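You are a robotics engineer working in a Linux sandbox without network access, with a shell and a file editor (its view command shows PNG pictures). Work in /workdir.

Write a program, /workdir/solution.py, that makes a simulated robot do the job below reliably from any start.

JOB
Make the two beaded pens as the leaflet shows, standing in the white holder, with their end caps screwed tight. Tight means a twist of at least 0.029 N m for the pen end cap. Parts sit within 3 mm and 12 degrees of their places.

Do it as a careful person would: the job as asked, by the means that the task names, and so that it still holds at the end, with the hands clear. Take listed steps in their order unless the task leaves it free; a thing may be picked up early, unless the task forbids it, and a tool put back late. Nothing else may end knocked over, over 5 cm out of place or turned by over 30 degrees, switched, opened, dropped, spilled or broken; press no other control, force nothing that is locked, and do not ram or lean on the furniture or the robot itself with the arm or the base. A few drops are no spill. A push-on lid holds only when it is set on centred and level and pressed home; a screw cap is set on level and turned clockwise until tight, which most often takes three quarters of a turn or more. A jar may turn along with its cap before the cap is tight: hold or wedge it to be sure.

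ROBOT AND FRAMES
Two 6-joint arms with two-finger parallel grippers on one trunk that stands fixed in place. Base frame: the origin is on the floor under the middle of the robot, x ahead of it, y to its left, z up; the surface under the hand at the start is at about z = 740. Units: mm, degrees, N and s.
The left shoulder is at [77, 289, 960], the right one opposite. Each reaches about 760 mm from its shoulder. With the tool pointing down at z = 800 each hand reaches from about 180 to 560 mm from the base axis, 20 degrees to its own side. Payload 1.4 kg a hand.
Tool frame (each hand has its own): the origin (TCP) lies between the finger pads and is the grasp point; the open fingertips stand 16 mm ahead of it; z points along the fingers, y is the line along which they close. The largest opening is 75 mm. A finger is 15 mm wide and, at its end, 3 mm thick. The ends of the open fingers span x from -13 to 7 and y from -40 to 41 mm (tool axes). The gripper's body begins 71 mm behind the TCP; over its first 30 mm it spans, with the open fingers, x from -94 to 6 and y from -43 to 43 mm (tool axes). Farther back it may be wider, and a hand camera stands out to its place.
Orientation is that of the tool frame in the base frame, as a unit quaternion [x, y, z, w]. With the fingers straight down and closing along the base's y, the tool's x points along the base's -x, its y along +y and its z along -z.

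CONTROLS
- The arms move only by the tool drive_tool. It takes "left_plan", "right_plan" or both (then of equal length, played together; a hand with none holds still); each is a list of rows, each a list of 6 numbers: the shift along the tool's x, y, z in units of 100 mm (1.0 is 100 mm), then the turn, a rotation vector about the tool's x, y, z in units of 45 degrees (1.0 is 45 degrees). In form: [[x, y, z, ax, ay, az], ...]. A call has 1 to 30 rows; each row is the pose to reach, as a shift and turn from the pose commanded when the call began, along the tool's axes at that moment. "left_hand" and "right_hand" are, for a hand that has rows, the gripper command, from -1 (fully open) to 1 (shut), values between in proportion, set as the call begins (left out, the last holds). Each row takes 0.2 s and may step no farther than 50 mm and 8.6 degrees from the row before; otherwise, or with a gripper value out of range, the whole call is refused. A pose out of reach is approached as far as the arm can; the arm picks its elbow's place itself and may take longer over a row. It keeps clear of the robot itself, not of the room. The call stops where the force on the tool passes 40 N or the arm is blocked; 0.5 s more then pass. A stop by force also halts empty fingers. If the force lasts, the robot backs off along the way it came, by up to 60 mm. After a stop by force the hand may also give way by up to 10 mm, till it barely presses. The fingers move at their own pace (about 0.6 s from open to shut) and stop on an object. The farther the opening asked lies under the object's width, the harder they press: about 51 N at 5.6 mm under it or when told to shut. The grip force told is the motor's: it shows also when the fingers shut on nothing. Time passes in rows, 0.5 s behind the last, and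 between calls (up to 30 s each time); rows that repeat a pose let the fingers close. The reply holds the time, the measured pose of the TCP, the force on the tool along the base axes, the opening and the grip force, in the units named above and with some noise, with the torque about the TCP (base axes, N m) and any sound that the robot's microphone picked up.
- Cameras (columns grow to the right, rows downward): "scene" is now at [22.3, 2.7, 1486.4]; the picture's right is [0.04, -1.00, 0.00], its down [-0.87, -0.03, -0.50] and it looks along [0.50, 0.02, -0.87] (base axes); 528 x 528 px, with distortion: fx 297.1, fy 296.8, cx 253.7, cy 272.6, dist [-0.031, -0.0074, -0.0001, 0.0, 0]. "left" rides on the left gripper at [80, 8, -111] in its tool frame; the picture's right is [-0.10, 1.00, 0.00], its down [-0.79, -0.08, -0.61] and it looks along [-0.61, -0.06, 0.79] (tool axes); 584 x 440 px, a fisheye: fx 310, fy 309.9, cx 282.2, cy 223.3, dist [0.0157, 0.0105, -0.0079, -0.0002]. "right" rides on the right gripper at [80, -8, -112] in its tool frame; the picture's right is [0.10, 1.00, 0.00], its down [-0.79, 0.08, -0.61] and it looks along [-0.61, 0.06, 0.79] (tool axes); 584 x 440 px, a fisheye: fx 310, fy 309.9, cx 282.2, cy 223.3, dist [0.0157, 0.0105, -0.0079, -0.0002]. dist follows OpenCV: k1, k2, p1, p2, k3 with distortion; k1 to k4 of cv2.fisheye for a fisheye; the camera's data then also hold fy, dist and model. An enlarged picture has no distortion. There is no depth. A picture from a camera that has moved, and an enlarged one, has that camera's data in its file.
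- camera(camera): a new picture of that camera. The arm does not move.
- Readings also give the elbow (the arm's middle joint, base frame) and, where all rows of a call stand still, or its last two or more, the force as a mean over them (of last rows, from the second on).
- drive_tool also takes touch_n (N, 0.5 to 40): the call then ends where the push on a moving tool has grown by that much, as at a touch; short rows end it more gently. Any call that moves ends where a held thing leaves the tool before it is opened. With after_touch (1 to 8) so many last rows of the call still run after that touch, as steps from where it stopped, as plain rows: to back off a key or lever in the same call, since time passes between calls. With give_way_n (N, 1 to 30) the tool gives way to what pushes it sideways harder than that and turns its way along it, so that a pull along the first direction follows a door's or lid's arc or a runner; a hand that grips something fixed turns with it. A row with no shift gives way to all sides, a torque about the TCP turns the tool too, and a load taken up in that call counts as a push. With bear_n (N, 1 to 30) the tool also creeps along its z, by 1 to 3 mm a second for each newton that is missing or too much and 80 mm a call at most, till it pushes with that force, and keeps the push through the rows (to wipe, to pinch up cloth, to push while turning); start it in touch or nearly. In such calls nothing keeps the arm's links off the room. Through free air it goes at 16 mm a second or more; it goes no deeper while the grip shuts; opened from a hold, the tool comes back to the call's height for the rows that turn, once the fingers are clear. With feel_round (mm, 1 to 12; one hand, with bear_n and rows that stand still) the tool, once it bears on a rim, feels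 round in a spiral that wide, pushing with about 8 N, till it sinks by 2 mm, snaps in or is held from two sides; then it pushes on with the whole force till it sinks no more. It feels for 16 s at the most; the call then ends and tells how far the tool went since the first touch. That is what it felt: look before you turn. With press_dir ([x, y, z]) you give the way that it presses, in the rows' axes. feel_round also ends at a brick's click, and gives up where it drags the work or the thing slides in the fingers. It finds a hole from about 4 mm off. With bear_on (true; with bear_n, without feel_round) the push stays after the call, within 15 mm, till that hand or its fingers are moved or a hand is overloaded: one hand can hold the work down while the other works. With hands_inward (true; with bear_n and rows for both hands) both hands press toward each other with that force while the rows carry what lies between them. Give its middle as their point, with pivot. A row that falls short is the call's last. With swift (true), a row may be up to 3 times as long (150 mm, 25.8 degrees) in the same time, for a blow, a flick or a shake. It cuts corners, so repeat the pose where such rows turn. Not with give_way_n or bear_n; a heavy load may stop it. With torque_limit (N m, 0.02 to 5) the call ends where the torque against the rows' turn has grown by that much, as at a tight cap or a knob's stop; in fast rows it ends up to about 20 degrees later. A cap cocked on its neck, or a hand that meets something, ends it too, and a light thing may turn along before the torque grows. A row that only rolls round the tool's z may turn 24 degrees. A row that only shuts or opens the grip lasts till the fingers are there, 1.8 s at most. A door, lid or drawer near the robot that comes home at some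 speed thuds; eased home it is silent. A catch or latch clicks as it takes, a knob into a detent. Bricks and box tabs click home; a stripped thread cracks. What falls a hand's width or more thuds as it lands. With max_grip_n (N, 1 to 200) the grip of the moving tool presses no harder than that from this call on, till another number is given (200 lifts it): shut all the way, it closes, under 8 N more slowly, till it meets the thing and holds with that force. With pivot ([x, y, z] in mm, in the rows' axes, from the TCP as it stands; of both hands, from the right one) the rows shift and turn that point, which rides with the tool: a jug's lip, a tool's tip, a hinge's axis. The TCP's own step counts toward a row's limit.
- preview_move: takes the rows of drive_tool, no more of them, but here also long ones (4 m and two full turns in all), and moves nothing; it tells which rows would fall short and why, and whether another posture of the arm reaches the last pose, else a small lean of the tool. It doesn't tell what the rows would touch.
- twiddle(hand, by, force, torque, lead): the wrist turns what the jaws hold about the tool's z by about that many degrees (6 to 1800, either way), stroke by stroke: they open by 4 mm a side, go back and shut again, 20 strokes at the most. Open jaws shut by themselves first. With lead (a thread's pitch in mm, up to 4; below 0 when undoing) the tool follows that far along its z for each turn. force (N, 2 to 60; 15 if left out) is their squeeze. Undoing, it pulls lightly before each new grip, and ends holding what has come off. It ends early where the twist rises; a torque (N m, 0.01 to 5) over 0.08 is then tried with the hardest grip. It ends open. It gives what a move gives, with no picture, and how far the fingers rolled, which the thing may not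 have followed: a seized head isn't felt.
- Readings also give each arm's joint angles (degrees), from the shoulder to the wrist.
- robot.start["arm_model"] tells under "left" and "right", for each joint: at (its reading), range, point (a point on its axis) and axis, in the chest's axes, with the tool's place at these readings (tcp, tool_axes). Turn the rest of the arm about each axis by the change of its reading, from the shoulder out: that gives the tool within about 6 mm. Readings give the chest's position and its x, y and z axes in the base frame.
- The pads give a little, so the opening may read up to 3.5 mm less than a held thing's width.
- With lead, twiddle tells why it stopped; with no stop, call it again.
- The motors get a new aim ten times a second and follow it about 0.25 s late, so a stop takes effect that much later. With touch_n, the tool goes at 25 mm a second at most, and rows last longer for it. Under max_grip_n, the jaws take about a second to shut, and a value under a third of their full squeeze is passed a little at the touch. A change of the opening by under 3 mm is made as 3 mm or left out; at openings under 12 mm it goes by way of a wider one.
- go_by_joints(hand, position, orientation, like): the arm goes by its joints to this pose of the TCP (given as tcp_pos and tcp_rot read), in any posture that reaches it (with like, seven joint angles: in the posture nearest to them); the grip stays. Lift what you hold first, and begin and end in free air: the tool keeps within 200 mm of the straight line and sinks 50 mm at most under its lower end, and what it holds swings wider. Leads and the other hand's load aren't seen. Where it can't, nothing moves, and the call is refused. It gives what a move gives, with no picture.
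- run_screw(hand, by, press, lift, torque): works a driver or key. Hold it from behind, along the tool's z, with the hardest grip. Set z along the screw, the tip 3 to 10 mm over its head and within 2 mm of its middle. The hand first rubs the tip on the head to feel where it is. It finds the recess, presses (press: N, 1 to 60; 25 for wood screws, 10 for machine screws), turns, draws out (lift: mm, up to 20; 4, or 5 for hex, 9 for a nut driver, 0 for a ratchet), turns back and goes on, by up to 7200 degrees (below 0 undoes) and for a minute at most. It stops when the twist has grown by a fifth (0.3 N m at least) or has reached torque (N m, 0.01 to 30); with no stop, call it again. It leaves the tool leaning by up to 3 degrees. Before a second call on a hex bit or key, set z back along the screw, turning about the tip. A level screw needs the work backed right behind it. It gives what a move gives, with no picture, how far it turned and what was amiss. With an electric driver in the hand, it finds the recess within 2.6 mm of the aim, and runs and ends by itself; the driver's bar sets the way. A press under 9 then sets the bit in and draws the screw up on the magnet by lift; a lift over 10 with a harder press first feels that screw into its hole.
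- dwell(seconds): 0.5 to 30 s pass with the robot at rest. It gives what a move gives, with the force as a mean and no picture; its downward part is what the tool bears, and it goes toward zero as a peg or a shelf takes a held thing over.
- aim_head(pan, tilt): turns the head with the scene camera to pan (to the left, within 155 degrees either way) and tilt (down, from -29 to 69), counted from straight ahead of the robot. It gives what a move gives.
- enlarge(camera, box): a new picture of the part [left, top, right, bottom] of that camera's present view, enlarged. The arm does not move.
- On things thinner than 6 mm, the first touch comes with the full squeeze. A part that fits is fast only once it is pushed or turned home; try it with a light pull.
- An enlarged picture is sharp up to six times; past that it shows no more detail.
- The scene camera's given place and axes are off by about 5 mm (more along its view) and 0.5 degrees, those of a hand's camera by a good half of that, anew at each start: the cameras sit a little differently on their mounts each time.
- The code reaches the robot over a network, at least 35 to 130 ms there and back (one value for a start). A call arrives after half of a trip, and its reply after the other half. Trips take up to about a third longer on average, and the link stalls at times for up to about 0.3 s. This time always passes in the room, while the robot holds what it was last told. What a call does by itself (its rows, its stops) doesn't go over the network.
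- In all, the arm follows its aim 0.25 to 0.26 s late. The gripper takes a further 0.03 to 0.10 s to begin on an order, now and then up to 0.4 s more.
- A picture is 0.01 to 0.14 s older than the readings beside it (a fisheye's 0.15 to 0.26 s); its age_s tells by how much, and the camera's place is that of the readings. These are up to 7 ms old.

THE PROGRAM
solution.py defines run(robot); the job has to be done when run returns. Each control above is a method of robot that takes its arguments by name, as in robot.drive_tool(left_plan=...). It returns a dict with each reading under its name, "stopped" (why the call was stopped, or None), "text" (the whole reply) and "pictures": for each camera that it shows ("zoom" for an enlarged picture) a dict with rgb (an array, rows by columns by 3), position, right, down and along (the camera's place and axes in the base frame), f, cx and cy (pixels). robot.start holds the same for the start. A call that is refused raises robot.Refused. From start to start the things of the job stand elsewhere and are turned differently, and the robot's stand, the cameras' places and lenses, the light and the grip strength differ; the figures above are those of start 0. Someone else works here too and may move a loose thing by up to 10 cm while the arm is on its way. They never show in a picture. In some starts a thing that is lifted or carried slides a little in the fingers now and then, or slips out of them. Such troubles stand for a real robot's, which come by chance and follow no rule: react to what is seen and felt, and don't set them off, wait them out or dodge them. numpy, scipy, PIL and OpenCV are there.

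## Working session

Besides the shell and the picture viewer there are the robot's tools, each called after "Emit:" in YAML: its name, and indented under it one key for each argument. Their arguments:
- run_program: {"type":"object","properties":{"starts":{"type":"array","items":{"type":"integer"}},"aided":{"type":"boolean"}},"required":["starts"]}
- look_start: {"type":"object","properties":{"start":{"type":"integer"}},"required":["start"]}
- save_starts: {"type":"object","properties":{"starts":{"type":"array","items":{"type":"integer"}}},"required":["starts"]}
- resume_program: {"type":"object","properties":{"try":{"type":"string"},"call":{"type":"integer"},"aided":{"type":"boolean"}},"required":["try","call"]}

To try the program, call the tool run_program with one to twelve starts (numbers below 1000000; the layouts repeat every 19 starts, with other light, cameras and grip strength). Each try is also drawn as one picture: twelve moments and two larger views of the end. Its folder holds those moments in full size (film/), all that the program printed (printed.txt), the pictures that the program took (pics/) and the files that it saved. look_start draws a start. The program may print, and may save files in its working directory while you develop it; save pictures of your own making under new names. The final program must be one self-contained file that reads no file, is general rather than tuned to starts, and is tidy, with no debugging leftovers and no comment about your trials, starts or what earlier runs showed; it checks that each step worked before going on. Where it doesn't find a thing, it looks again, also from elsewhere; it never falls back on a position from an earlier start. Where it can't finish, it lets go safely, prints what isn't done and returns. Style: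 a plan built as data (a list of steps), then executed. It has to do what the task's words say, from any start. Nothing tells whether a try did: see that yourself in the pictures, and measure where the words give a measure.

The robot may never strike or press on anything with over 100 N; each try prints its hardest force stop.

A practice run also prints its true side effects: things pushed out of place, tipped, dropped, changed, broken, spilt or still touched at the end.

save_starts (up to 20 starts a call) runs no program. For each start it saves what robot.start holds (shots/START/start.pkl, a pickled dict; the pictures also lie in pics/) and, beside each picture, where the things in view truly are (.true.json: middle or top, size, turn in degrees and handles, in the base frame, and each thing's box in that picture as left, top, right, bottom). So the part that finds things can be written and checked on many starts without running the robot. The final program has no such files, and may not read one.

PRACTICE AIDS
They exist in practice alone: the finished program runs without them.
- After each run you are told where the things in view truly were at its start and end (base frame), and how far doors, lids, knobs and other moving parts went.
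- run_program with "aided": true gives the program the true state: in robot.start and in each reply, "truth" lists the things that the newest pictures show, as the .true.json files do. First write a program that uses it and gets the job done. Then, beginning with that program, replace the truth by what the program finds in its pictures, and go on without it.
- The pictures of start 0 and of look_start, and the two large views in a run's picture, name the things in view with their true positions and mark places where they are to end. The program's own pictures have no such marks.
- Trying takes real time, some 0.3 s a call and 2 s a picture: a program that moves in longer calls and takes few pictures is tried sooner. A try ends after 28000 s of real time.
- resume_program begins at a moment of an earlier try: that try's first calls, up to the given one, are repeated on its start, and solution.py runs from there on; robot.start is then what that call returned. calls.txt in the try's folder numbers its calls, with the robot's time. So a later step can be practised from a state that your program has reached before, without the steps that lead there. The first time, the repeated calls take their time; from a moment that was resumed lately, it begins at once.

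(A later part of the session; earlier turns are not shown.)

```bash
cd /workdir && cat src/p3_vision.py src/p4_belief.py
```

```text
# ---------------------------------------------------------------- pictures

HUES = {  # paint: hue, its spread, least saturation
    "wood": (37, 16, 0.12), "pink": (333, 22, 0.18), "teal": (175, 17, 0.35),
    "purple": (277, 24, 0.3), "blue": (216, 18, 0.33), "green": (135, 28, 0.3),
    "yellow": (52, 10, 0.52), "orange": (14, 12, 0.55), "red": (0, 13, 0.55),
}


def sample(image, px):
    """The image's values at pixel places of shape (rows, columns, 2)."""
    return cv2.remap(image, np.float32(px), None, cv2.INTER_LINEAR, borderMode=cv2.BORDER_REPLICATE)


class View:
    """A picture with its lens. Points are given in the camera's axes."""

    def __init__(self, camera, picture):
        self.camera = camera
        self.rgb = np.float32(picture["rgb"]) / 255
        self.size = np.array(self.rgb.shape[1::-1])
        axes = np.c_[picture["right"], picture["down"], picture["along"]]
        self.read_pose = frame(picture["position"], Rotation.from_matrix(axes).as_matrix())
        self.focal = np.array([picture["f"], picture.get("fy", picture["f"])])
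        self.centre = np.array([picture["cx"], picture["cy"]])
        self.lens, self.dist = picture.get("model"), picture.get("dist")
        self.hsv = cv2.cvtColor(cv2.GaussianBlur(self.rgb, (0, 0), 0.7), cv2.COLOR_RGB2HSV)
        self.maps = {}

    def pixels(self, points):
        r = np.hypot(points[..., 0], points[..., 1]) + 1e-9
        angle, k = np.arctan2(r, points[..., 2]), self.dist
        if self.lens == "fisheye":
            q = np.minimum(angle, 1.3) ** 2
            bent = angle * (1 + q * (k[0] + q * (k[1] + q * (k[2] + q * k[3]))))
        else:
            bent = np.tan(np.minimum(angle, 1.5))
            if self.lens:
                q = np.minimum(bent, 1.6) ** 2
                bent = bent * (1 + q * (k[0] + q * k[1]))
        return self.centre + self.focal * points[..., :2] * (bent / r)[..., None]

    def shows(self, px, border=4):
        return ((px > border) & (px < self.size - 1 - border)).all(-1)

    def likeness(self, paint):
        """How much each pixel looks like the paint, 0 to 1; all colours for a plain outline."""
        if paint not in self.maps:
            hue, sat, val = np.moveaxis(self.hsv, 2, 0)
            if paint in HUES:
                middle, spread, least = HUES[paint]
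                like = (np.clip(2 - 1.5 * np.abs(wrap(hue - middle)) / spread, 0, 1)
                        * np.clip((sat - least) / 0.14 + 0.3, 0, 1) * np.clip(val / 0.08 - 0.7, 0, 1))
                if paint == "wood":
                    like = like * np.clip(1.6 * val - 0.2, 0, 2)
            elif paint == "white":
                like = np.clip(2.2 * self.rgb.min(2) - 0.4, 0, 2)
            elif paint == "dark":
                like = np.clip(1.3 - 2.6 * self.rgb.min(2), -1, 2)
            elif paint == "black":
                like = np.clip(1.5 - 4 * val, 0, 1)
            else:
                like = self.rgb
            self.maps[paint] = np.float32(like)
        return self.maps[paint]

    def contrast(self, paint, px, normals, width):
        """How much outlines at these places look like the paint's edge, up to 1."""
        key = (paint, width)
        if key not in self.maps:
            self.maps[key] = cv2.GaussianBlur(self.likeness(paint), (0, 0), width * 0.6)
        step = sample(self.maps[key], px - width * normals) - sample(self.maps[key], px + width * normals)
        if step.ndim == 3:
            return 0.7 * np.tanh(np.abs(step).sum(2) / 0.35) * self.shows(px, 0)
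        return np.tanh(1.5 * step) * self.shows(px, 0)

    def edges(self, paint, px, normals, reach):
        """For each outline point, how far out the picture's edge lies, and how clear it is."""
        offsets = np.arange(-reach - 2, reach + 2.1, 0.5)
        across = px[:, None] + offsets[None, :, None] * normals[:, None]
        sideways = (normals[:, ::-1] * [1, -1])[:, None]

        def slope(image):
            strip = np.mean([sample(image, across + s * sideways) for s in (-1.5, 0, 1.5)], axis=0)
            return 2 * gaussian_filter1d(strip, 1.8, axis=1, order=1, mode="nearest")

        steep = np.linalg.norm(slope(self.rgb), axis=2)
        merit = np.sqrt(steep)
        if self.likeness(paint).ndim == 2:
            merit = merit * (0.3 + np.clip(-8 * slope(self.likeness(paint)), -0.25, 0.7))
        peak = (steep >= np.roll(steep, 1, 1)) & (steep >= np.roll(steep, -1, 1)) & (np.abs(offsets) <= reach)
        merit = merit * peak * np.exp(-0.5 * (offsets / reach) ** 2)
        row, k = np.arange(len(px)), np.clip(merit.argmax(1), 1, len(offsets) - 2)
        before, top, after = steep[row, k - 1], steep[row, k], steep[row, k + 1]
        shift = np.clip(0.5 * (before - after) / np.minimum(before - 2 * top + after, -1e-9), -1, 1)
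        return offsets[k] + 0.5 * shift, np.clip((merit[row, k] - 0.04) / 0.1, 0, 1)


class Outline:
    """The part of a model's outline that a view should show."""

    def __init__(self, view, pose, solids, screens):
        """pose: the model in the camera's axes; screens: what may hide it, in the camera's axes."""
        self.view = view
        eye = inverse(pose)[:3, 3]
        points, outward, paints = [np.zeros((0, 3))], [np.zeros((0, 3))], []
        for solid in (s for s in solids if s.paint):
            mm_per_px = np.linalg.norm(solid.middle - eye) / view.focal[0]
            rim, out = solid.rim(eye, max(2 * mm_per_px, solid.radius ** 0.7 / 5))
            keep = view.shows(view.pixels(carry(pose, rim)))
            for other in solids:
                if other is not solid:
                    keep &= ~other.covers(eye, rim, -0.1, behind=other.paint == solid.paint)
            points.append(rim[keep])
            outward.append(out[keep])
            paints += [solid.paint] * keep.sum()
        points, outward = np.vstack(points), np.vstack(outward)
        keep = np.ones(len(points), bool)
        for solid in screens:
            keep &= ~solid.covers(np.zeros(3), carry(pose, points), 0.6)
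        self.points, self.outward = points[keep], outward[keep]
        paints = np.array(paints)[keep]
        self.groups = [(paint, paints == paint) for paint in np.unique(paints)]

    def trace(self, pose):
        """Its pixels, their outward normals and how they move with the model's pose."""
        def pixels(points):
            return self.view.pixels(carry(pose, points))

        px = pixels(self.points)
        along = np.cross(self.outward, self.points - inverse(pose)[:3, 3])
        normals = unit(pixels(self.points + 0.05 * unit(along)) - px)[:, ::-1] * [1, -1]
        normals *= np.sign(((pixels(self.points + 0.05 * self.outward) - px) * normals).sum(1))[:, None]
        moves = [(pixels(carry(twist(0.02 * e), self.points)) - px) / 0.02 for e in np.eye(6)]
        return px, normals, np.stack(moves, axis=2)


def search(outline, pose, root, rng):
    """The deviation from the expected pose, within root's spread, that suits the picture best."""
    view, best, spread = outline.view, np.zeros((1, 6)), 1.4
    for count in (2400, 1200, 900, 600, 600, 600, 600):
        px, normals, moves = outline.trace(pose @ twist(root @ best[0]))
        moves = moves @ root
        scatter = spread * np.sqrt((np.einsum("nij,ni->nj", moves, normals) ** 2).sum(1).mean())
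        width = next((w for w in (12, 8, 5, 3, 2) if w < scatter / 3.5), 1.4)
        guesses = best[rng.integers(len(best), size=count)] + spread * rng.standard_normal((count, 6))
        guesses[:len(best)] = best
        score = np.zeros(count)
        for paint, members in outline.groups:
            every = np.flatnonzero(members)[::1 + len(px) // 110]
            places = px[every] + ((guesses - best[0]) @ moves[every].reshape(-1, 6).T).reshape(count, -1, 2)
            score += view.contrast(paint, places, normals[every], width).mean(1) * members.mean()
        best = guesses[np.argsort(0.004 * (guesses ** 2).sum(1) - score)[:24]]
        if scatter < 1.5:
            break
        spread *= 0.45
    return root @ best[0]


def register(view, pose, cov, solids, screens, rng):
    """Fit a model to a view, from an expected pose in the camera's axes and its covariance.

    Returns the deviation, the information that the view adds, and the share of the outline found.
    """
    delta = np.zeros(6)
    for reach in (None, 4.0, 2.5, 2.0):
        outline = Outline(view, pose @ twist(delta), solids, screens)
        if len(outline.points) < 10:
            return delta, np.zeros((6, 6)), 0.0
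        if reach is None:
            delta = search(outline, pose, np.linalg.cholesky(cov), rng)
            continue
        px, normals, moves = outline.trace(pose @ twist(delta))
        moves = np.einsum("nij,ni->nj", moves, normals)
        gaps, clear = np.zeros(len(px)), np.zeros(len(px))
        px_per_mm = view.focal[0] / np.linalg.norm(carry(pose, outline.points), axis=1).mean()
        slack = 0.5 + 0.1 * px_per_mm
        for paint, members in outline.groups:
            gaps[members], clear[members] = view.edges(paint, px[members], normals[members], reach * max(1, slack))
        swell = np.array([members * (0.25 + 0.07 * px_per_mm) for _, members in outline.groups]).T
        step, misfit = np.zeros(6), gaps / slack
        for _ in range(6):
            weight = np.diag(clear / (1 + misfit ** 2) / slack ** 2 * 2 / np.sqrt(len(px)))
            bias = np.linalg.solve(np.eye(swell.shape[1]) + swell.T @ weight @ swell, swell.T @ weight)
            weight = weight - weight @ swell @ bias  # each paint's outline may be a little too wide or narrow
            info = moves.T @ weight @ moves
            step = np.linalg.solve(np.eye(6) + cov @ info, cov @ (moves.T @ weight @ gaps) - delta)
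            misfit = gaps - moves @ step
            misfit = (misfit - swell @ bias @ misfit) / slack
        delta = untwist(twist(delta) @ twist(step))
    return delta, info, np.mean((np.abs(misfit) < 1.5) * np.minimum(1, 2 * clear))


# ---------------------------------------------------------------- where everything is

SHOULDERS = {"left": np.array([60.0, 300.0]), "right": np.array([60.0, -300.0])}
OTHER = {"left": "right", "right": "left"}
JOINTS = [0, 1, 3, 4, 5, 6]  # the entries of the joint readings that belong to real joints
PLAY = np.array([1.2, 1.2, 1.2, 0.6, 0.6, 0.6])  # of a tool's pose, beyond its joints' zero errors
ON_TABLE = (6, 6, 0.02, 0.02, 0.02, 2)
ON_PIN = (0.25, 0.25, 0.1, 0.5, 0.5, 2)
NUDGE = (0.9, 0.9, 0.9, 0.3, 0.3, 0.3)


def joint_angles(hand, pose):
    """The six joint angles for a tool pose, or None where it is out of reach."""
    side = 1 if hand == "left" else -1
    wrist = carry(pose, (-44, 0, -166.3))
    reach = wrist[:2] - SHOULDERS[hand]
    m = turn(z=-heading(reach)) @ pose[:3, :3] @ stance(0, 0).T
    pitch, lean, roll = np.arctan2(m[0, 2], m[2, 2]), np.arcsin(-m[1, 2]), np.arctan2(m[1, 0], m[1, 1])
    out, up = np.hypot(*reach) + 74 * np.sin(pitch) - 20, wrist[2] + 74 * np.cos(pitch) - 960
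    upper, fore = 264.0, np.hypot(245, 60)
    cosine = (out ** 2 + up ** 2 - upper ** 2 - fore ** 2) / (2 * upper * fore)
    if abs(cosine) > 1:
        return None
    bend = np.arccos(cosine)
    shoulder = np.arctan2(out, up) - np.arctan2(fore * np.sin(bend), upper + fore * cosine)
    elbow = bend + np.arctan2(60, 245)
    angles = np.degrees([shoulder, elbow, np.pi + pitch - shoulder - elbow, np.pi / 2 + side * lean, side * roll])
    return np.r_[-side * heading(reach), angles]


@dataclass
class Thing:
    parent: str | None
    seat: np.ndarray  # its pose in its parent's axes, before correction
    solids: list


class World:
    """A Kalman filter over the poses of things and cameras and over the arms' errors."""

    def __init__(self, start):
        self.state, self.cov, self.slots = np.zeros(0), np.zeros((0, 0)), {}
        self.things, self.read_pose, self.axes, self.opening = {}, {}, {}, {}
        self.arm_model = start["arm_model"]
        self.chest = np.array(start["chest position"])
        self.rng = np.random.default_rng(0)
        for hand in SHOULDERS:
            self.reset(hand + " joints", (1.2, 1.0, 1.0, 2.0, 2.2, 5.0), (0, -0.8, 1.0, 0, 0, 0))
            self.reset(hand, PLAY)
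        self.take_readings(start)
        for camera in ("scene", "left", "right"):
            pose = View(camera, start["pictures"][camera]).read_pose
            if camera == "scene":
                self.put("scene camera", None, pose, (4, 4, 7, 0.45, 0.45, 0.45), [])
            else:
                mount = inverse(self.read_pose[camera]) @ pose
                self.put(camera + " camera", camera, mount, (2.5, 2.5, 4, 0.3, 0.3, 0.3), [])

    def reset(self, key, sigma, mean=0.0):
        if key not in self.slots:
            self.slots[key] = len(self.state) + np.arange(6)
            self.state, self.cov = np.r_[self.state, np.zeros(6)], np.pad(self.cov, (0, 6))
        self.loosen(key, sigma, keep=0)
        self.state[self.slots[key]] = mean

    def loosen(self, key, sigma, keep=1.0):
        """Admit that this pose may have changed by about sigma."""
        slot = self.slots[key]
        self.state[slot] *= keep
        self.cov[slot] *= keep
        self.cov[:, slot] *= keep
        self.cov[slot, slot] += np.square(sigma)

    def put(self, name, parent, seat, sigma, solids=None):
        self.things[name] = Thing(parent, seat, self.things[name].solids if solids is None else solids)
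        self.reset(name, sigma)

    def hand_over(self, name, parent, sigma):
        """The thing stays where it is and from now on goes with that parent."""
        self.put(name, parent, inverse(self.pose(parent)) @ self.pose(name), sigma)

    def take_readings(self, reply):
        for hand in SHOULDERS:
            rot = Rotation.from_quat(reply[hand + "_tcp_rot"]).as_matrix()
            self.take_pose(hand, frame(reply[hand + "_tcp_pos"], rot))
            self.opening[hand] = reply[hand + "_gripper_width"]
            self.axes[hand] = self.joint_axes(hand, np.take(reply[hand + "_joint angles"], JOINTS))

    def take_pose(self, hand, pose):
        if hand in self.read_pose:
            step = untwist(inverse(self.read_pose[hand]) @ pose)
            keep = np.exp(-np.linalg.norm(step[:3]) / 80 - np.linalg.norm(step[3:]) / 30)
            self.loosen(hand, PLAY * np.sqrt(1 - keep ** 2), keep)
        self.read_pose[hand] = pose

    def joint_axes(self, hand, angles):
        """A point and the direction of each joint's axis at these readings."""
        model, link, axes = self.arm_model[hand], np.eye(4), []
        for k, angle in zip(JOINTS, angles):
            point, axis = self.chest + model["point"][k], unit(np.array(model["axis"][k]))
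            axes.append((carry(link, point), link[:3, :3] @ axis))
            link = link @ swivel(point, axis * (angle - model["at"][k]))
        return axes

    def actual(self, hand, read_pose, axes, state):
        pose = read_pose
        for (point, axis), error in list(zip(axes, state[self.slots[hand + " joints"]]))[::-1]:
            pose = swivel(point, axis * error) @ pose
        return pose @ twist(state[self.slots[hand]])

    def reading_for(self, hand, target):
        """What the arm will read when its tool is truly at the target."""
        pose = target @ inverse(self.pose(hand)) @ self.read_pose[hand]
        for _ in range(3):
            angles = joint_angles(hand, pose)
            if angles is not None:
                pose = target @ inverse(self.actual(hand, pose, self.joint_axes(hand, angles), self.state)) @ pose
        return pose

    def pose(self, name, state=None):
        state = self.state if state is None else state
        if name in SHOULDERS:
            return self.actual(name, self.read_pose[name], self.axes[name], state)
        thing = self.things[name]
        pose = self.pose(thing.parent, state) @ thing.seat if thing.parent else thing.seat
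        return pose @ twist(state[self.slots[name]])

    def point(self, name, local=(0, 0, 0)):
        return carry(self.pose(name), local)

    def lineage(self, name):
        if name in SHOULDERS:
            return [name, name + " joints"]
        return [name] + self.lineage(self.things[name].parent) if name else []

    def relation(self, camera, name, state):
        """A thing's pose in a camera's axes, and how that changes with the state."""
        def relative(values):
            return inverse(self.pose(camera, values)) @ self.pose(name, values)

        pose, gain = relative(state), np.zeros((6, len(state)))
        back = inverse(pose)
        for key in set(self.lineage(camera)) ^ set(self.lineage(name)):
            for k in self.slots[key]:
                nudged = state.copy()
                nudged[k] += 0.01
                change = back @ relative(nudged)
                gain[:, k] = np.r_[change[:3, 3], np.degrees([change[2, 1], change[0, 2], change[1, 0]])] / 0.01
        return pose, gain

    def solids(self, name):
        return fingers(self.opening[name], "black") if name in SHOULDERS else self.things[name].solids

    def bodies(self, names, base):
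        """The solids of these things, in the axes of another."""
        back = inverse(self.pose(base))
        return [solid.placed(place) for name in names for place in [back @ self.pose(name)]
                for solid in self.solids(name)]

    def fit(self, view, name, least=0.45, whole=False):
        """Find a thing in a view near where it is expected, and learn from it. Tells if it is there.

        With whole, all that it bears is fitted with it as one piece.
        """
        camera, everything = view.camera + " camera", [*self.things, *SHOULDERS]
        names = [other for other in everything if other == name or whole and name in self.lineage(other)]
        pose, gain = self.relation(camera, name, self.state)
        wide = 1.5 * gain @ self.cov @ gain.T + np.diag(np.square(NUDGE))
        delta, info, found = register(view, pose, wide, self.bodies(names, name),
                                      self.bodies([n for n in everything if n not in names], camera), self.rng)
        if found < least:
            return False
        evidence = (pose @ twist(delta), info, np.linalg.solve(wide, delta))
        state, cov, surprise = self.weigh(camera, name, *evidence)
        if surprise > 25:
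            for key in set(self.lineage(camera)) ^ set(self.lineage(name)):
                if key in SHOULDERS or key == name:
                    self.loosen(key, NUDGE)
            state, cov, _ = self.weigh(camera, name, *evidence)
        self.state, self.cov = state, cov
        return True

    def weigh(self, camera, name, seen, info, pull):
        """The state and covariance after seeing a thing at a pose, and how unlikely that was."""
        state = self.state
        for _ in range(3):
            pose, gain = self.relation(camera, name, state)
            spread = self.cov @ gain.T
            cov = gain @ spread
            miss = untwist(inverse(seen) @ pose) + gain @ (self.state - state)
            step = np.linalg.solve(np.eye(6) + info @ cov, pull - info @ miss)
            state = self.state + spread @ step
        miss = miss + cov @ step
        left = self.cov - spread @ np.linalg.solve(np.eye(6) + info @ cov, info) @ spread.T
        return state, (left + left.T) / 2, step @ cov @ step + miss @ info @ miss

    def furnish(self, name, pose):
        """Enter a board, the rest or the holder at a pose, with all that it bears at the start."""
        solids = BOARD if name in BOARDS else REST if name == "rest" else HOLDER
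        self.put(name, None, pose, ON_TABLE, solids)
        for part, pin in zip(BOARDS.get(name, []), PINS):
            self.put(part, name, frame((*pin, SEAT)), ON_PIN, PARTS[part].solids)
        if name == "rest":
            for part, seat in PENS_AT_REST.items():
                self.put(part, name, seat, (0.2, 0.5, 1.5, 0.4, 0.2, 0.01), pen(part.split()[0]))
```

```bash
cd /workdir && cat src/p5_motion.py src/p6_postures.py
```

```text
# ---------------------------------------------------------------- moving the arms

JOINT_RANGE = np.array([(-148, 173), (-88, 118), (30, 175), (-88, 88), (2, 178), (-118, 118)])
HAND_BALLS = np.array(  # x, y, z, radius in the tool's axes: body, motor, wrist, camera and strut
    [(x, y, -86, 17) for x in (-79, -55, -31, -7) for y in (-30, 0, 30)]
    + [(-44, 0, -122, 36), (-44, 0, -166, 44), (80, 0, -115, 24), (52, 0, -115, 12), (30, 0, -115, 12),
       (8, 0, -115, 12)])
FINGER_POINTS = np.array([(x, y, z) for z in np.r_[16:-15:-5, -22:-72:-9]
                          for x0, x1, thick in [[np.interp(-z, -np.array(FINGER)[:, 0], np.array(FINGER)[:, k])
                                                 for k in (1, 2, 3)]]
                          for x in np.linspace(x0, x1, 4) for y in (0, thick)])


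class Trouble(Exception):
    """A step did not work out."""


def joint_margin(hand, pose):
    angles = joint_angles(hand, pose)
    return -90 if angles is None else min((angles - JOINT_RANGE[:, 0]).min(), (JOINT_RANGE[:, 1] - angles).min())


def shifted(pose, by):
    return frame(pose[:3, 3] + by, pose[:3, :3])


def through(stops, step, turn_step, eased=False):
    """Poses on the straight ways from stop to stop; eased ways start and end slowly."""
    poses = []
    for start, end in zip(stops, stops[1:]):
        rotation, way = untwist(inverse(start) @ end)[3:], end[:3, 3] - start[:3, 3]
        count = int(max(np.linalg.norm(way) / step, np.linalg.norm(rotation) / turn_step) * (1 + 0.6 * eased)) + 1
        shares = np.arange(1, count + 1) / count
        poses += [frame(start[:3, 3] + way * k, start[:3, :3] @ turn(*rotation * k))
                  for k in (np.sin(shares * np.pi / 2) ** 2 if eased else shares)]
    return poses


def arm_balls(world, hand, pose, opening):
    """Balls (x, y, z, radius) that stand for the hand, the wrist and the forearm."""
    pad = FINGER_POINTS + [0, opening / 2, 0]
    balls = np.r_[HAND_BALLS, np.pad(np.r_[pad, pad * [1, -1, 1]], ((0, 0), (0, 1)))]
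    balls[:, :3] = carry(pose, balls[:, :3])
    angles = joint_angles(hand, pose)
    if angles is None:
        return balls
    axes = world.joint_axes(hand, angles)
    return np.r_[balls, np.c_[np.linspace(axes[2][0], axes[3][0], 6), np.full(6, 46)]]


class Room:
    """What one arm has to keep clear of, as things stand now."""

    def __init__(self, world, hand, ignore=(), other=None):
        """other: the other hand's pose and opening, if they are to be different."""
        self.world, self.hand = world, hand
        self.other = arm_balls(world, OTHER[hand], *(other or (world.pose(OTHER[hand]), world.opening[OTHER[hand]])))
        self.load, self.bodies = np.zeros((0, 3)), []
        for name, thing in world.things.items():
            if name in ignore or not thing.solids:
                continue
            if hand in world.lineage(name):
                place = inverse(world.pose(hand)) @ world.pose(name)
                self.load = np.vstack([self.load] + [carry(place, s.points[::1 + len(s.points) // 12])
                                                     for s in thing.solids])
            else:
                self.bodies += [solid.placed(place) for place in [world.pose(name)] for solid in thing.solids]

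    def clearance(self, poses, opening, enough=30.0):
        """The least gap at these tool poses. Bulky parts and the other arm count as nearer than they are."""
        balls = np.vstack([np.r_[arm_balls(self.world, self.hand, pose, opening),
                                 np.pad(carry(pose, self.load), ((0, 0), (0, 1)))] for pose in poses])
        centres, radii = balls[:, :3], balls[:, 3] + 5 * (balls[:, 3] > 0)
        gap = min(enough, (centres[:, 2] - radii).min() - TABLE,
                  (cdist(centres, self.other[:, :3]) - radii[:, None] - self.other[:, 3]).min() - 10)
        for solid in self.bodies:
            near = np.linalg.norm(centres - solid.middle, axis=1) - radii < solid.radius + gap
            if near.any():
                gap = min(gap, (solid.distance(centres[near]) - radii[near]).min())
        return gap


class Rig:
    """The robot's controls, in terms of true poses."""

    def __init__(self, robot):
        self.robot, self.world, self.reply = robot, World(robot.start), robot.start
        self.lenses = {hand: View(hand, robot.start["pictures"][hand]) for hand in SHOULDERS}

    def play(self, hand, poses, **options):
        """Drive through poses, given as the arm reads them. Tells if it got through without a stop."""
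        for first in range(0, len(poses), 22):
            back = inverse(self.world.read_pose[hand])
            rows = [untwist(back @ pose) / np.repeat([100, 45], 3) for pose in poses[first:first + 22]]
            self.reply = self.robot.drive_tool(**{hand + "_plan": np.array(rows).tolist()}, **options)
            self.world.take_readings(self.reply)
            if self.reply["stopped"]:
                return False
        return True

    def move(self, hand, *targets, step=45, turn_step=7, rest=2, **options):
        """Go straight from target to target and come to rest."""
        stops = [self.world.read_pose[hand]] + [self.world.reading_for(hand, target) for target in targets]
        return self.play(hand, through(stops, step, turn_step, eased=True) + stops[-1:] * rest, **options)

    def creep(self, hand, miss, axes, within, step=2.5, tries=12):
        """Shift by small steps until miss() is within bounds along the axes. Tells if it got there.

        The joints stick and slip, so the way is made up anew after each step. The last axis is that
        of the approach, along which a step is at most so long.
        """
        for _ in range(tries):
            left = miss() @ axes
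            if (np.abs(left) < within).all():
                return True
            left[:2] *= 0.8 * (np.abs(left[:2]) > 0.4 * np.array(within[:2]))
            left[2] = np.clip(left[2], -step, step) * (abs(left[2]) > 0.7 * within[2])
            if not self.play(hand, [shifted(self.world.read_pose[hand], axes @ left)] * 3):
                raise Trouble("the %s arm met something" % hand)
        return False

    def grip(self, hand, opening, force=200):
        """Set the fingers; tells the opening at which they came to rest."""
        self.play(hand, [self.world.read_pose[hand]] * (7 if opening == 0 else 2), max_grip_n=force,
                  **{hand + "_hand": 1 - 2 * opening / 75})
        return self.world.opening[hand]

    def travel(self, hand, target, ignore=()):
        """Go to the target by the shortest of some ways that keeps clear of everything."""
        start, room, opening = self.world.pose(hand), Room(self.world, hand, ignore), self.world.opening[hand]
        wanted = min(20, 0.8 * room.clearance([start, target], opening))

        def aloft(pose, height, back):
            inward = unit(np.r_[SHOULDERS[hand] - pose[:2, 3], 0])
            return shifted(pose, max(0, height - pose[2, 3]) * UP + back * inward)

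        def length(stops):
            return sum(np.linalg.norm(b[:3, 3] - a[:3, 3]) + 10 for a, b in zip(stops, stops[1:]))

        ways = [[start, target]] + [[start, aloft(start, height, leave), aloft(target, height, come), target]
                                    for height in (810, 850, 890, 930, 970, 1020)
                                    for leave in (0, 60, 130) for come in (0, 60, 130)]
        best = (-np.inf, None)
        for stops in sorted(ways, key=length):
            poses = through(stops, 14, 5)
            if min(joint_margin(hand, pose) for pose in poses) > -3:
                gap = room.clearance(poses, opening)
                near_ends = [pose for pose in poses if min(np.linalg.norm(pose[:3, 3] - end[:3, 3])
                                                           for end in (start, target)) > 50]
                gap = min(gap - wanted, room.clearance(near_ends, opening) - 18 if near_ends else 0)
                best = max(best, (gap, stops), key=lambda way: way[0])
                if gap >= 0:
                    break
        if best[0] < -max(wanted, 8):
            raise Trouble("no free way for the %s arm" % hand)
        if not self.move(hand, *best[1][1:]):
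            raise Trouble("the %s arm met something" % hand)

    def picture(self, camera, points=None, margin=10.0):
        """A new picture; with points, one enlarged to show them with a margin in mm."""
        world = self.world
        if points is None:
            view = View(camera, self.robot.camera(camera=camera)["pictures"][camera])
        else:
            whole = self.lenses[camera]
            local = carry(inverse(world.pose(camera + " camera")), points)
            px = whole.pixels(local)
            half = np.ptp(px, axis=0).max() / 2 + margin * whole.focal[0] / np.linalg.norm(local, axis=1).min()
            half = np.clip(half, 45, 200)
            middle = np.clip((px.min(0) + px.max(0)) / 2, half, whole.size - half)
            box = [int(edge) for edge in np.r_[middle - half, middle + half]]
            view = View(camera, self.robot.enlarge(camera=camera, box=box)["pictures"]["zoom"])
        if camera in SHOULDERS:
            world.take_pose(camera, view.read_pose @ inverse(world.things[camera + " camera"].seat))
        return view


# ---------------------------------------------------------------- choosing postures

GRASP = np.array([1.5, 0.0, 11.0])  # where a thing sits between the pads, in the tool's axes
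PEN_HOLD = 122.0                    # where the rod is taken, from the pen's tip


def tool_at(point, rot):
    return frame(point - rot @ GRASP, rot)


def backed(pose, by):
    """The tool pose drawn back along its fingers."""
    return pose @ frame((0, 0, -by))


def bearing(hand, point):
    return heading(point[:2] - SHOULDERS[hand])


def strain(hand, *poses):
    """A cost for coming near the joints' limits."""
    margin = min(joint_margin(hand, pose) for pose in poses)
    return np.inf if margin < 0 else max(0, 18 - margin) ** 2 / 8


def crowding(gap, wanted):
    """A cost for coming nearer to something than wanted."""
    return 100 * max(0, 1 - gap / wanted) ** 2 + 1000 * (gap < 0)


def cheapest(options, further_cost, what=None):
    """From (cost, option) pairs, the one that costs least with its further cost; what, if named, must be had."""
    best = (900, None)
    for cost, option in sorted(options, key=lambda pair: pair[0]):
        if cost >= best[0]:
            break
        best = min(best, (cost + further_cost(option), option), key=lambda pair: pair[0])
    if what and best[1] is None:
        raise Trouble("no posture for " + what)
    return best


def vantage(world, hand, points, distance, slope, way=None, worker=None, subject=()):
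    """A tool pose from which the hand's camera sees the points well.

    It looks down by about slope; way holds the headings it should rather look along; worker is the
    other hand's pose and opening at that time; subject names things that don't count as in the way.
    """
    middle, room = np.mean(points, axis=0), Room(world, hand, other=worker)
    mount = world.things[hand + " camera"].seat[:3, 3]
    screens = Room(world, hand, ignore=[n for n in world.things if n in subject or OTHER[hand] in world.lineage(n)])
    options = []
    for aside, tilt, scale, above in itertools.product(range(-90, 91, 10), range(0, 81, 10), (1, 1.2, 1.5, 1.9),
                                                       (17, 27)):
        yaw = bearing(hand, middle) + aside
        rot = stance(yaw, tilt)
        eye = middle - distance * scale * rot @ turn(y=-above) @ UP
        pose = frame(eye - rot @ mount, rot)
        off = np.abs(wrap(yaw - np.array(way))).min() if way else aside / 3
        cost = (off / 9) ** 2 + ((90 - tilt - above - slope) / 9) ** 2 + 25 * (scale - 1) + (above > 20)
        if cost < 80:
            options.append((cost + strain(hand, pose), pose))

    def further_cost(pose):
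        eye = carry(pose, mount)
        hidden = np.any([solid.covers(eye, np.array(points), 6) for solid in screens.bodies], axis=0).mean()
        bulk = room.other[room.other[:, 3] > 0]
        sight = np.linspace(eye, middle, 20)
        return (crowding(room.clearance([pose], 75), 25) + 150 * hidden
                + crowding((cdist(sight, bulk[:, :3]) - bulk[:, 3]).min(), 20))

    return cheapest(options, further_cost, "a look")[1]


def pen_grasp(world, hand, name, hole):
    """How to take a lying pen by its rod: the cost, the tool's orientation, and that over the hole."""
    pose, room = world.pose(name), Room(world, hand, ignore=[name])
    point, axis = carry(pose, PEN_HOLD * UP), pose[:3, 2]
    options = []
    for back, lean, aside in itertools.product((10, 20, 30), range(-35, 36, 7), range(-30, 31, 10)):
        take = turn(*axis * lean) @ stance(heading(axis), -back)
        put = stance(bearing(hand, hole) + aside, 90 - back)
        poses = [tool_at(point, take), backed(tool_at(point, take), 45), tool_at(hole + (PEN_HOLD + 20) * UP, put),
                 tool_at(hole + (PEN_HOLD - 35) * UP, put)]
        options.append((((back - 20) / 5) ** 2 + (lean / 12) ** 2 + (aside / 12) ** 2 + strain(hand, *poses),
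                        (take, put, poses)))
    cost, (take, put, _) = cheapest(options, lambda option: crowding(room.clearance(option[2], 24), 8), "the " + name)
    return cost, take, put


def part_grasp(world, hand, name, top):
    """How to take an upright part: the tool's orientation there, and that over the rod's top."""
    part, pose, room = PARTS[name], world.pose(name), Room(world, hand, ignore=[name])
    point, opening = carry(pose, part.hold * UP), part.width + 12
    yaws = np.array(part.flats or range(0, 360, 10)) + heading(pose[:2, 0])
    mount = world.things[hand + " camera"].seat[:3, 3]
    screens = Room(world, hand, ignore=[name] + [n for n in world.things if world.point(n)[2] > point[2] + 10])

    def blind(tool, bodies, points):
        return np.any([solid.covers(carry(tool, mount), points, 3) for solid in bodies], axis=0).mean()

    def taking(tilt):
        def further_cost(tool):
            return (crowding(room.clearance([tool, backed(tool, 30)], opening), 4)
                    + 20 * blind(tool, screens.bodies, point + np.outer((-5, 5), UP)))

        tools = [tool_at(point, stance(yaw, tilt)) for yaw in yaws]
        return cheapest([((wrap(yaw - bearing(hand, point)) / 30) ** 2 + strain(hand, tool, shifted(tool, 25 * UP)), tool)
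                         for yaw, tool in zip(yaws, tools)], further_cost)

    def putting(tilt):
        def further_cost(tool):
            return (crowding(room.clearance([shifted(tool, 10 * UP), backed(tool, 50)], opening), 9)
                    + 30 * blind(tool, [s for s in room.bodies if np.linalg.norm((s.middle - top)[:2]) > 20],
                                 top + np.outer((-30, -15, 0, 15), UP)))

        tools = {aside: tool_at(top + part.hold * UP, stance(bearing(hand, top) + aside, tilt))
                 for aside in range(-40, 41, 10)}
        return cheapest([((aside / 20) ** 2 + strain(hand, shifted(tool, 20 * UP), shifted(tool, -20 * UP)), tool)
                         for aside, tool in tools.items()], further_cost)

    tilt = cheapest([(((tilt - 33) / 7) ** 2, tilt) for tilt in range(24, 58, 3)],
                    lambda tilt: taking(tilt)[0] + putting(tilt)[0], "the " + name)[1]
    return taking(tilt)[1][:3, :3], putting(tilt)[1][:3, :3]
```

```bash
cd /workdir && cat src/p8_skills.py dev/hook.py dev/x1.py dev/build.py dev/fake.py
```

```text
# ---------------------------------------------------------------- skills

FURNITURE = ["left board", "right board", "rest", "holder"]


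class Maker(Rig):
    """The steps of the job."""

    def look(self, camera, names, points=None, margin=10.0):
        """Take a picture and fit these things in it. Tells for each whether it was found."""
        view = self.picture(camera, points, margin)
        return [self.world.fit(view, name, whole=name in FURNITURE) for name in names]

    def park(self, hand):
        yaw = 8 if hand == "left" else -8
        self.travel(hand, frame((*SHOULDERS[hand] + turn(z=yaw)[:2, 0] * 300, 1070), stance(yaw, 40)))

    def survey(self, hand, name):
        world = self.world
        self.travel(hand, vantage(world, hand, [world.point(name, 20 * UP)], 250, 60, subject=list(world.things)))
        self.look(hand, [hand, name])

    def hole(self, name):
        """The mouth of the hole for this pen, in the holder's axes: the pink pen stands to the left."""
        holes = sorted(((x, 0, HOLDER_TOP) for x in HOLES), key=lambda hole: -self.world.point("holder", hole)[1])
        return np.array(self.holes.setdefault(name, holes[name != "pink pen"]))

    def close_in(self, hand, name, local, rot, near):
        """Bring the open fingers round a point of a thing, checking by eye."""
        world = self.world

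        def miss():
            return world.point(name, local) - world.point(hand, GRASP)

        self.move(hand, backed(tool_at(world.point(name, local), rot), 7), step=12)
        for _ in range(4):
            self.look(hand, [name], [world.point(name, local)], near)
            if (np.abs(miss() @ rot) < (1.3, 0.7, 1.3)).all():
                return
            self.creep(hand, miss, rot, (0.9, 0.45, 0.9))

    def take_pen(self, name):
        world, hand = self.world, "left"
        _, take, self.put = pen_grasp(world, hand, name, world.point("holder", self.hole(name)))
        self.grip(hand, 24)
        self.travel(hand, backed(tool_at(world.point(name, PEN_HOLD * UP), take), 45))
        self.look(hand, [hand, "rest", name])
        self.close_in(hand, name, PEN_HOLD * UP, take, 55)
        self.grip(hand, 0, 25)
        world.hand_over(name, hand, (1, 1, 1, 2, 2, 0.01))
        self.move(hand, shifted(world.pose(hand), 35 * UP), step=12)
        self.look(hand, [name], [world.point(name, z * UP) for z in (40, 140)])

    def upright(self, hand, name, foot, rot):
        """The tool pose, near this orientation, at which the held thing stands upright on a point."""
        held = inverse(self.world.pose(hand)) @ self.world.pose(name)
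        rot = aligning(rot @ held[:3, 2], UP) @ rot
        return frame(foot - rot @ held[:3, 3], rot)

    def stand_pen(self, name):
        world, hand, watcher = self.world, "left", "right"

        def over_hole(height):
            return self.upright(hand, name, world.point("holder", self.hole(name)) + height * UP, self.put)

        def span(*heights):
            return [world.point("holder", self.hole(name)) + z * UP for z in heights]

        self.travel(hand, over_hole(20))
        yaw = heading(self.put[:, 2])
        self.travel(watcher, vantage(world, watcher, span(0, 40, 80), 260, 25, (yaw - 80, yaw + 80), subject=["holder"]))
        self.look(watcher, ["holder"])
        self.look(hand, [name])
        for height in (10, 4, 4, 4):
            world.loosen(name, (0.5, 0.5, 0.3, 0.5, 0.5, 0))
            self.look(watcher, ["holder", name], span(-10, 130))
            self.look(hand, [name], [world.point(name, z * UP) for z in (40, 140)])
            off = carry(inverse(world.pose("holder")), [world.point(name, z * UP) for z in (0, 100)]) - self.hole(name)
            if np.abs(off[0, :2]).max() < 1.0 and np.abs(off[1, :2] - off[0, :2]).max() < 1.5:
                break
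            self.move(hand, over_hole(height), step=4)
        self.creep(hand, lambda: span(-21)[0] - world.point(name), np.eye(3), (0.8, 0.8, 3), step=7)
        self.grip(hand, 30)
        world.put(name, "holder", frame((*self.hole(name)[:2], HOLE_FLOOR)), (0.2, 0.2, 0.3, 0.8, 0.8, 0.01))
        self.look(watcher, ["holder", name], span(-10, 130))
        self.move(hand, backed(world.pose(hand), 50))

    def take_part(self, hand, name, pen_name):
        world, part = self.world, PARTS[name]
        take, self.put = part_grasp(world, hand, name, world.point(pen_name, ROD_TOP * UP))
        self.grip(hand, part.width + 12)
        self.travel(hand, shifted(backed(tool_at(world.point(name, part.hold * UP), take), 35), 10 * UP))
        self.look(hand, [hand, world.things[name].parent])
        self.close_in(hand, name, part.hold * UP, take, 30)
        self.grip(hand, 0, 15)
        self.look(hand, [name], [world.point(name, part.hold * UP)], 20)
        world.hand_over(name, hand, (0.7, 0.7, 0.7, 2, 2, 4))
        self.move(hand, shifted(world.pose(hand), 25 * UP), step=5)
        self.look(hand, [name], [world.point(name, part.hold * UP)], 20)

    def line_up(self, hand, name, pen_name):
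        """Bring the held part over the rod's top, with the other hand's camera watching from the side."""
        world, watcher, part = self.world, OTHER[hand], PARTS[name]

        def span(*heights):
            return [world.point(pen_name, (ROD_TOP + z) * UP) for z in heights]

        def miss(height):
            return span(height)[0] - world.point(name)

        over = self.upright(hand, name, span(14)[0], self.put)
        yaw = heading(self.put[:, 2])
        self.travel(watcher, vantage(world, watcher, span(-40, -20, 0, 10), 225, 15, (yaw - 75, yaw + 75),
                                     (over, part.width), [pen_name, *self.threaded(pen_name)]))
        self.travel(hand, over)
        world.loosen(pen_name, (0, 0, 0, 0.5, 0.5, 0))
        for camera in (watcher, hand):
            self.look(camera, [pen_name, name], span(-110, 30))
        for height in (6, 3, 3, 3):
            self.creep(hand, lambda: miss(height), np.eye(3), (0.5, 0.5, 1.5), step=3)
            for camera in (watcher, hand):
                self.look(camera, [pen_name, name], span(-20, 20))
            if height == 3 and np.linalg.norm(miss(0)[:2]) < 0.7:
                return miss

    def threaded(self, pen_name):
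        return [name for name, thing in self.world.things.items() if thing.parent == pen_name]

    def thread(self, hand, name, pen_name):
        world, watcher = self.world, OTHER[hand]
        miss = self.line_up(hand, name, pen_name)
        self.creep(hand, lambda: miss(-4), np.eye(3), (1, 1, 1.5), step=2)
        self.look(watcher, [pen_name, name], [world.point(pen_name, z * UP) for z in (130, 170)])
        self.creep(hand, lambda: miss(-18), np.eye(3), (1.5, 1.5, 2.5), step=5)
        self.look(watcher, [pen_name, name], [world.point(pen_name, z * UP) for z in (120, 160)])
        self.grip(hand, PARTS[name].width + 20)
        height = BARREL_TOP + sum(PARTS[below].height for below in self.threaded(pen_name))
        spin = heading((inverse(world.pose(pen_name)) @ world.pose(name))[:2, 0])
        world.put(name, pen_name, frame(height * UP, turn(z=spin)), (0.4, 0.4, 0.4, 2, 2, 15))
        self.move(hand, backed(world.pose(hand), 50))
        self.look(watcher, [pen_name, name], [world.point(pen_name, z * UP) for z in (60, 155)])


# ================================================================ DEV ONLY
import pickle, time, traceback
np.set_printoptions(precision=2, suppress=True, linewidth=200)
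LOGF = open('log.txt', 'w'); REC = []; LAST = []; STATE = dict(n=0, t=0)
def say(*a): print('%3d %6.1f' % (STATE['n'], STATE['t']), *a, file=LOGF, flush=True)
class Recorder:
    def __init__(s, robot): s.r = robot; s.start = robot.start; s.Refused = robot.Refused; s.keep('start', {}, robot.start)
    def keep(s, name, kw, r):
        q = {k: v for k, v in r.items() if k != 'pictures'}
        q['pictures'] = {c: {a: b for a, b in p.items() if a != 'rgb'} for c, p in (r.get('pictures') or {}).items()}
        REC.append((name, kw, q)); STATE['t'] = r.get('time_s', STATE['t'])
    def __getattr__(s, name):
        def call(**kw):
            r = getattr(s.r, name)(**kw); STATE['n'] += 1; s.keep(name, kw, r); return r
        return call
_reg = register
def register(*a):
    r = _reg(*a); LAST[:] = r; return r
def overlay(W, v, names):
    im = (v.rgb * 255).astype(np.uint8).copy(); cam = v.camera + ' camera'; every = [*W.things, *SHOULDERS]
    for n in [m for m in every if any(k == m or (k in FURNITURE and k in W.lineage(m)) for k in names)]:
        pose = inverse(W.pose(cam)) @ W.pose(n); o = Outline(v, pose, W.solids(n), W.bodies([m for m in every if m != n], cam))
        for q in v.pixels(carry(pose, o.points)):
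            cv2.circle(im, tuple(int(round(a * 16)) for a in q), 12, (255, 0, 0) if 'pink' not in n and 'orange' not in n else (0, 255, 0), -1, cv2.LINE_AA, 4)
    return im
_fit = World.fit
def fit(W, v, name, *a, **k):
    ok = _fit(W, v, name, *a, **k); say('   fit', v.camera, name, 'OK' if ok else 'FAIL', '%.2f' % LAST[2], LAST[0])
    v.names = getattr(v, 'names', []) + [name]
    if STATE.get('draw', True): cv2.imwrite('ov_%03d.jpg' % STATE['n'], overlay(W, v, v.names)[:, :, ::-1], [cv2.IMWRITE_JPEG_QUALITY, 88])
    return ok
World.fit = fit
_play = Rig.play
def play(s, hand, poses, **k):
    ok = _play(s, hand, poses, **k); r = s.reply; e = untwist(inverse(poses[-1]) @ s.world.read_pose[hand])
    say('play', hand, len(poses), {a: round(b, 2) if isinstance(b, float) else b for a, b in k.items()} or '', 'at', s.world.point(hand).round(1), 'err', s.world.read_pose[hand][:3, 3] - poses[-1][:3, 3], '%.1f' % np.linalg.norm(e[3:]),
        'F', r[hand + '_wrist_force'], 'w', r[hand + '_gripper_width'], r[hand + '_grip_force'], r['stopped'] or '', ' | '.join(l for l in r['text'].split('\n') if l and not any(l.startswith(x) for x in ('left_', 'right_', 'left j', 'right j', 'time_s', 'chest', 'head', 'truth')))[:260])
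    return ok
Rig.play = play
def _traced(name):
    f = getattr(Maker, name)
    def g(s, *a, **k):
        say('==', name, *[x for x in a if isinstance(x, str)]); r = f(s, *a, **k); return r
    setattr(Maker, name, g)
for _n in list(vars(Maker)):
    if callable(getattr(Maker, _n)) and _n not in ('close_in', 'look', 'hole', 'upright', 'threaded', '__init__'): _traced(_n)
def from_truth(T):
    out = {}; caps = sorted([x for x in T if x['name'] == 'pen end cap'], key=lambda x: x['centre'][1])
    for n, c, y in (('right board', caps[0], 30), ('left board', caps[1], -30)):
        R = turn(z=c['yaw']); out[n] = frame((*(c['centre'] - R @ [0, y, 0])[:2], 740), R)
    P = [x for x in T if x['name'] == 'beadable pen']; R = turn(z=P[0]['yaw'])
    out['rest'] = frame((*(np.mean([p['centre'] for p in P], 0) - R @ [3, 0, 0])[:2], 740), R)
    H = [x for x in T if x['name'] == 'pen holder'][0]; out['holder'] = frame((*H['centre'][:2], 740), turn(z=H['yaw']))
    return out
def checkpoint(m, tag):
    pickle.dump({k: v for k, v in vars(m).items() if k not in ('robot', 'reply', 'lenses')} | {'lenses': {h: {a: b for a, b in vars(v).items() if a not in ('rgb', 'hsv', 'maps')} for h, v in m.lenses.items()}} | {'world': {k: v for k, v in vars(m.world).items() if k != 'things'}, 'things': {n: (t.parent, t.seat) for n, t in m.world.things.items()}}, open('ck_%03d.pkl' % STATE['n'], 'wb')); say('CHECKPOINT', tag)
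def restore(robot, data):
    m = Maker.__new__(Maker); d = pickle.loads(data); W = World.__new__(World); vars(W).update(d.pop('world'))
    S = dict({n: p.solids for n, p in PARTS.items()}, **{'left board': BOARD, 'right board': BOARD, 'rest': REST, 'holder': HOLDER, 'pink pen': pen('pink'), 'teal pen': pen('teal')})
    W.things = {n: Thing(p, s, S.get(n, [])) for n, (p, s) in d.pop('things').items()}
    for h, v in list(d['lenses'].items()): d['lenses'][h] = View.__new__(View); vars(d['lenses'][h]).update(v)
    vars(m).update(d); m.world, m.robot, m.reply = W, robot, robot.start; return m
def run(robot):
    try: main(Recorder(robot))
    except Exception: say(traceback.format_exc()); print(traceback.format_exc()[-600:])
    pickle.dump(REC, open('rec.pkl', 'wb'))
def main(robot):
    m=Maker(robot); m.holes={}; W=m.world
    for n,p in from_truth(robot.start['truth']).items(): W.furnish(n,p)
    for h in SHOULDERS: m.park(h)
    for h in ('right','left'):
        m.survey(h,h+' board'); m.survey(h,'holder')
        if h=='right': m.park(h)
    m.survey('left','rest')
    m.take_pen('pink pen')
    m.stand_pen('pink pen'); checkpoint(m,'stood')
    for h,n in (('left','white round'),('right','beige faceted'),('left','yellow flower'),('right','pink round')):
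        m.take_part(h,n,'pink pen'); m.thread(h,n,'pink pen'); checkpoint(m,n)
"build.py [experiment [checkpoint.pkl]] -> solution.py"
import sys,glob,base64
s=''.join(open(f).read() for f in sorted(glob.glob('/workdir/src/p*.py')))
if len(sys.argv)>1:
    s=s.replace('\ndef run(robot):','\ndef real_run(robot):')+open('/workdir/dev/hook.py').read()
    if len(sys.argv)>2: s+='import base64\nCK=base64.b64decode(%r)\nSTATE["n"]=%d\n'%(base64.b64encode(open(sys.argv[2],'rb').read()),int(sys.argv[2][-7:-4]))
    s+=open(f'/workdir/dev/{sys.argv[1]}.py').read()
compile(s,'solution.py','exec'); open('/workdir/solution.py','w').write(s)
"kinematic dry run of solution.py (dev build): fake.py layouts..."
import sys,os,pickle,json,time
os.makedirs('/tmp/fake',exist_ok=True); os.chdir('/tmp/fake')
exec(compile(open('/workdir/solution.py').read(),'solution.py','exec'),globals())
class Fake:
    class Refused(Exception): pass
    def __init__(s,st):
        s.start=pickle.load(open(f'/workdir/shots/{st}/start.pkl','rb')); s.start['truth']=json.load(open(f'/workdir/shots/{st}/pics/000_scene.true.json'))['things']
        s.r={k:v for k,v in s.start.items() if k not in('pictures','truth','arm_model')}; s.r['text']=''; s.worst=99; s.calls=0
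    def drive_tool(s,**k):
        r=s.r=dict(s.r); s.calls+=1
        for h in SHOULDERS:
            if h+'_plan' in k:
                p0=frame(r[h+'_tcp_pos'],Rotation.from_quat(r[h+'_tcp_rot']).as_matrix()); rows=np.array(k[h+'_plan'])*np.repeat([100,45],3)
                d=np.diff(np.r_[np.zeros((1,6)),rows],axis=0); assert np.linalg.norm(d[:,:3],axis=1).max()<50 and len(rows)<=30
                a=np.linalg.norm(d[:,3:],axis=1).max()
                if a>8.6: s.big=max(getattr(s,'big',0),a)
                for row in rows: p=p0@twist(row); s.worst=min(s.worst,joint_margin(h,p))
                r[h+'_tcp_pos']=p[:3,3]; r[h+'_tcp_rot']=Rotation.from_matrix(p[:3,:3]).as_quat(); r[h+'_joint angles']=np.insert(joint_angles(h,p),2,0); r['time_s']+=.2*len(rows)+.6
                if h+'_hand' in k: r[h+'_gripper_width']=(1-k[h+'_hand'])*37.5 or s.width(h)
        return r
    def width(s,h):
        W=STATE['m'].world; n=min((n for n in W.things if n in PARTS or 'pen' in n),key=lambda n:np.linalg.norm(W.point(n,(PARTS[n].hold if n in PARTS else 110)*UP)-W.point(h,GRASP)))
        return PARTS[n].width-.5 if n in PARTS else 1.5 if W.point(h)[2]<790 else 11.5
Maker.look=lambda s,c,names,*a,**k:(STATE.__setitem__('pics',STATE.get('pics',0)+1),[True]*len(names))[1]
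_in=Maker.__init__
def init(s,r): _in(s,r); STATE['m']=s
Maker.__init__=init
if os.path.exists('/workdir/dev/fake_extra.py'): exec(open('/workdir/dev/fake_extra.py').read())
_ch=cheapest
def cheapest(o,f,what=None):
    r=_ch(o,f,what)
    if what: COST.append((what,r[0])); say('   cheapest',what,'%.1f'%r[0])
    return r
for st in map(int,sys.argv[1:] or range(19)):
    COST=[]; LOGF=open(f'log{st}.txt','w'); STATE.update(n=0,t=0,pics=0); f=Fake(st); t=time.time(); run(f)
    print(st,'margin %.0f'%f.worst,'calls',f.calls,'pics',STATE['pics'],'sim %.0f'%f.r['time_s'],'cpu %.0f'%(time.time()-t),getattr(f,'big',''),[(w,round(c)) for w,c in COST if c>20])
```

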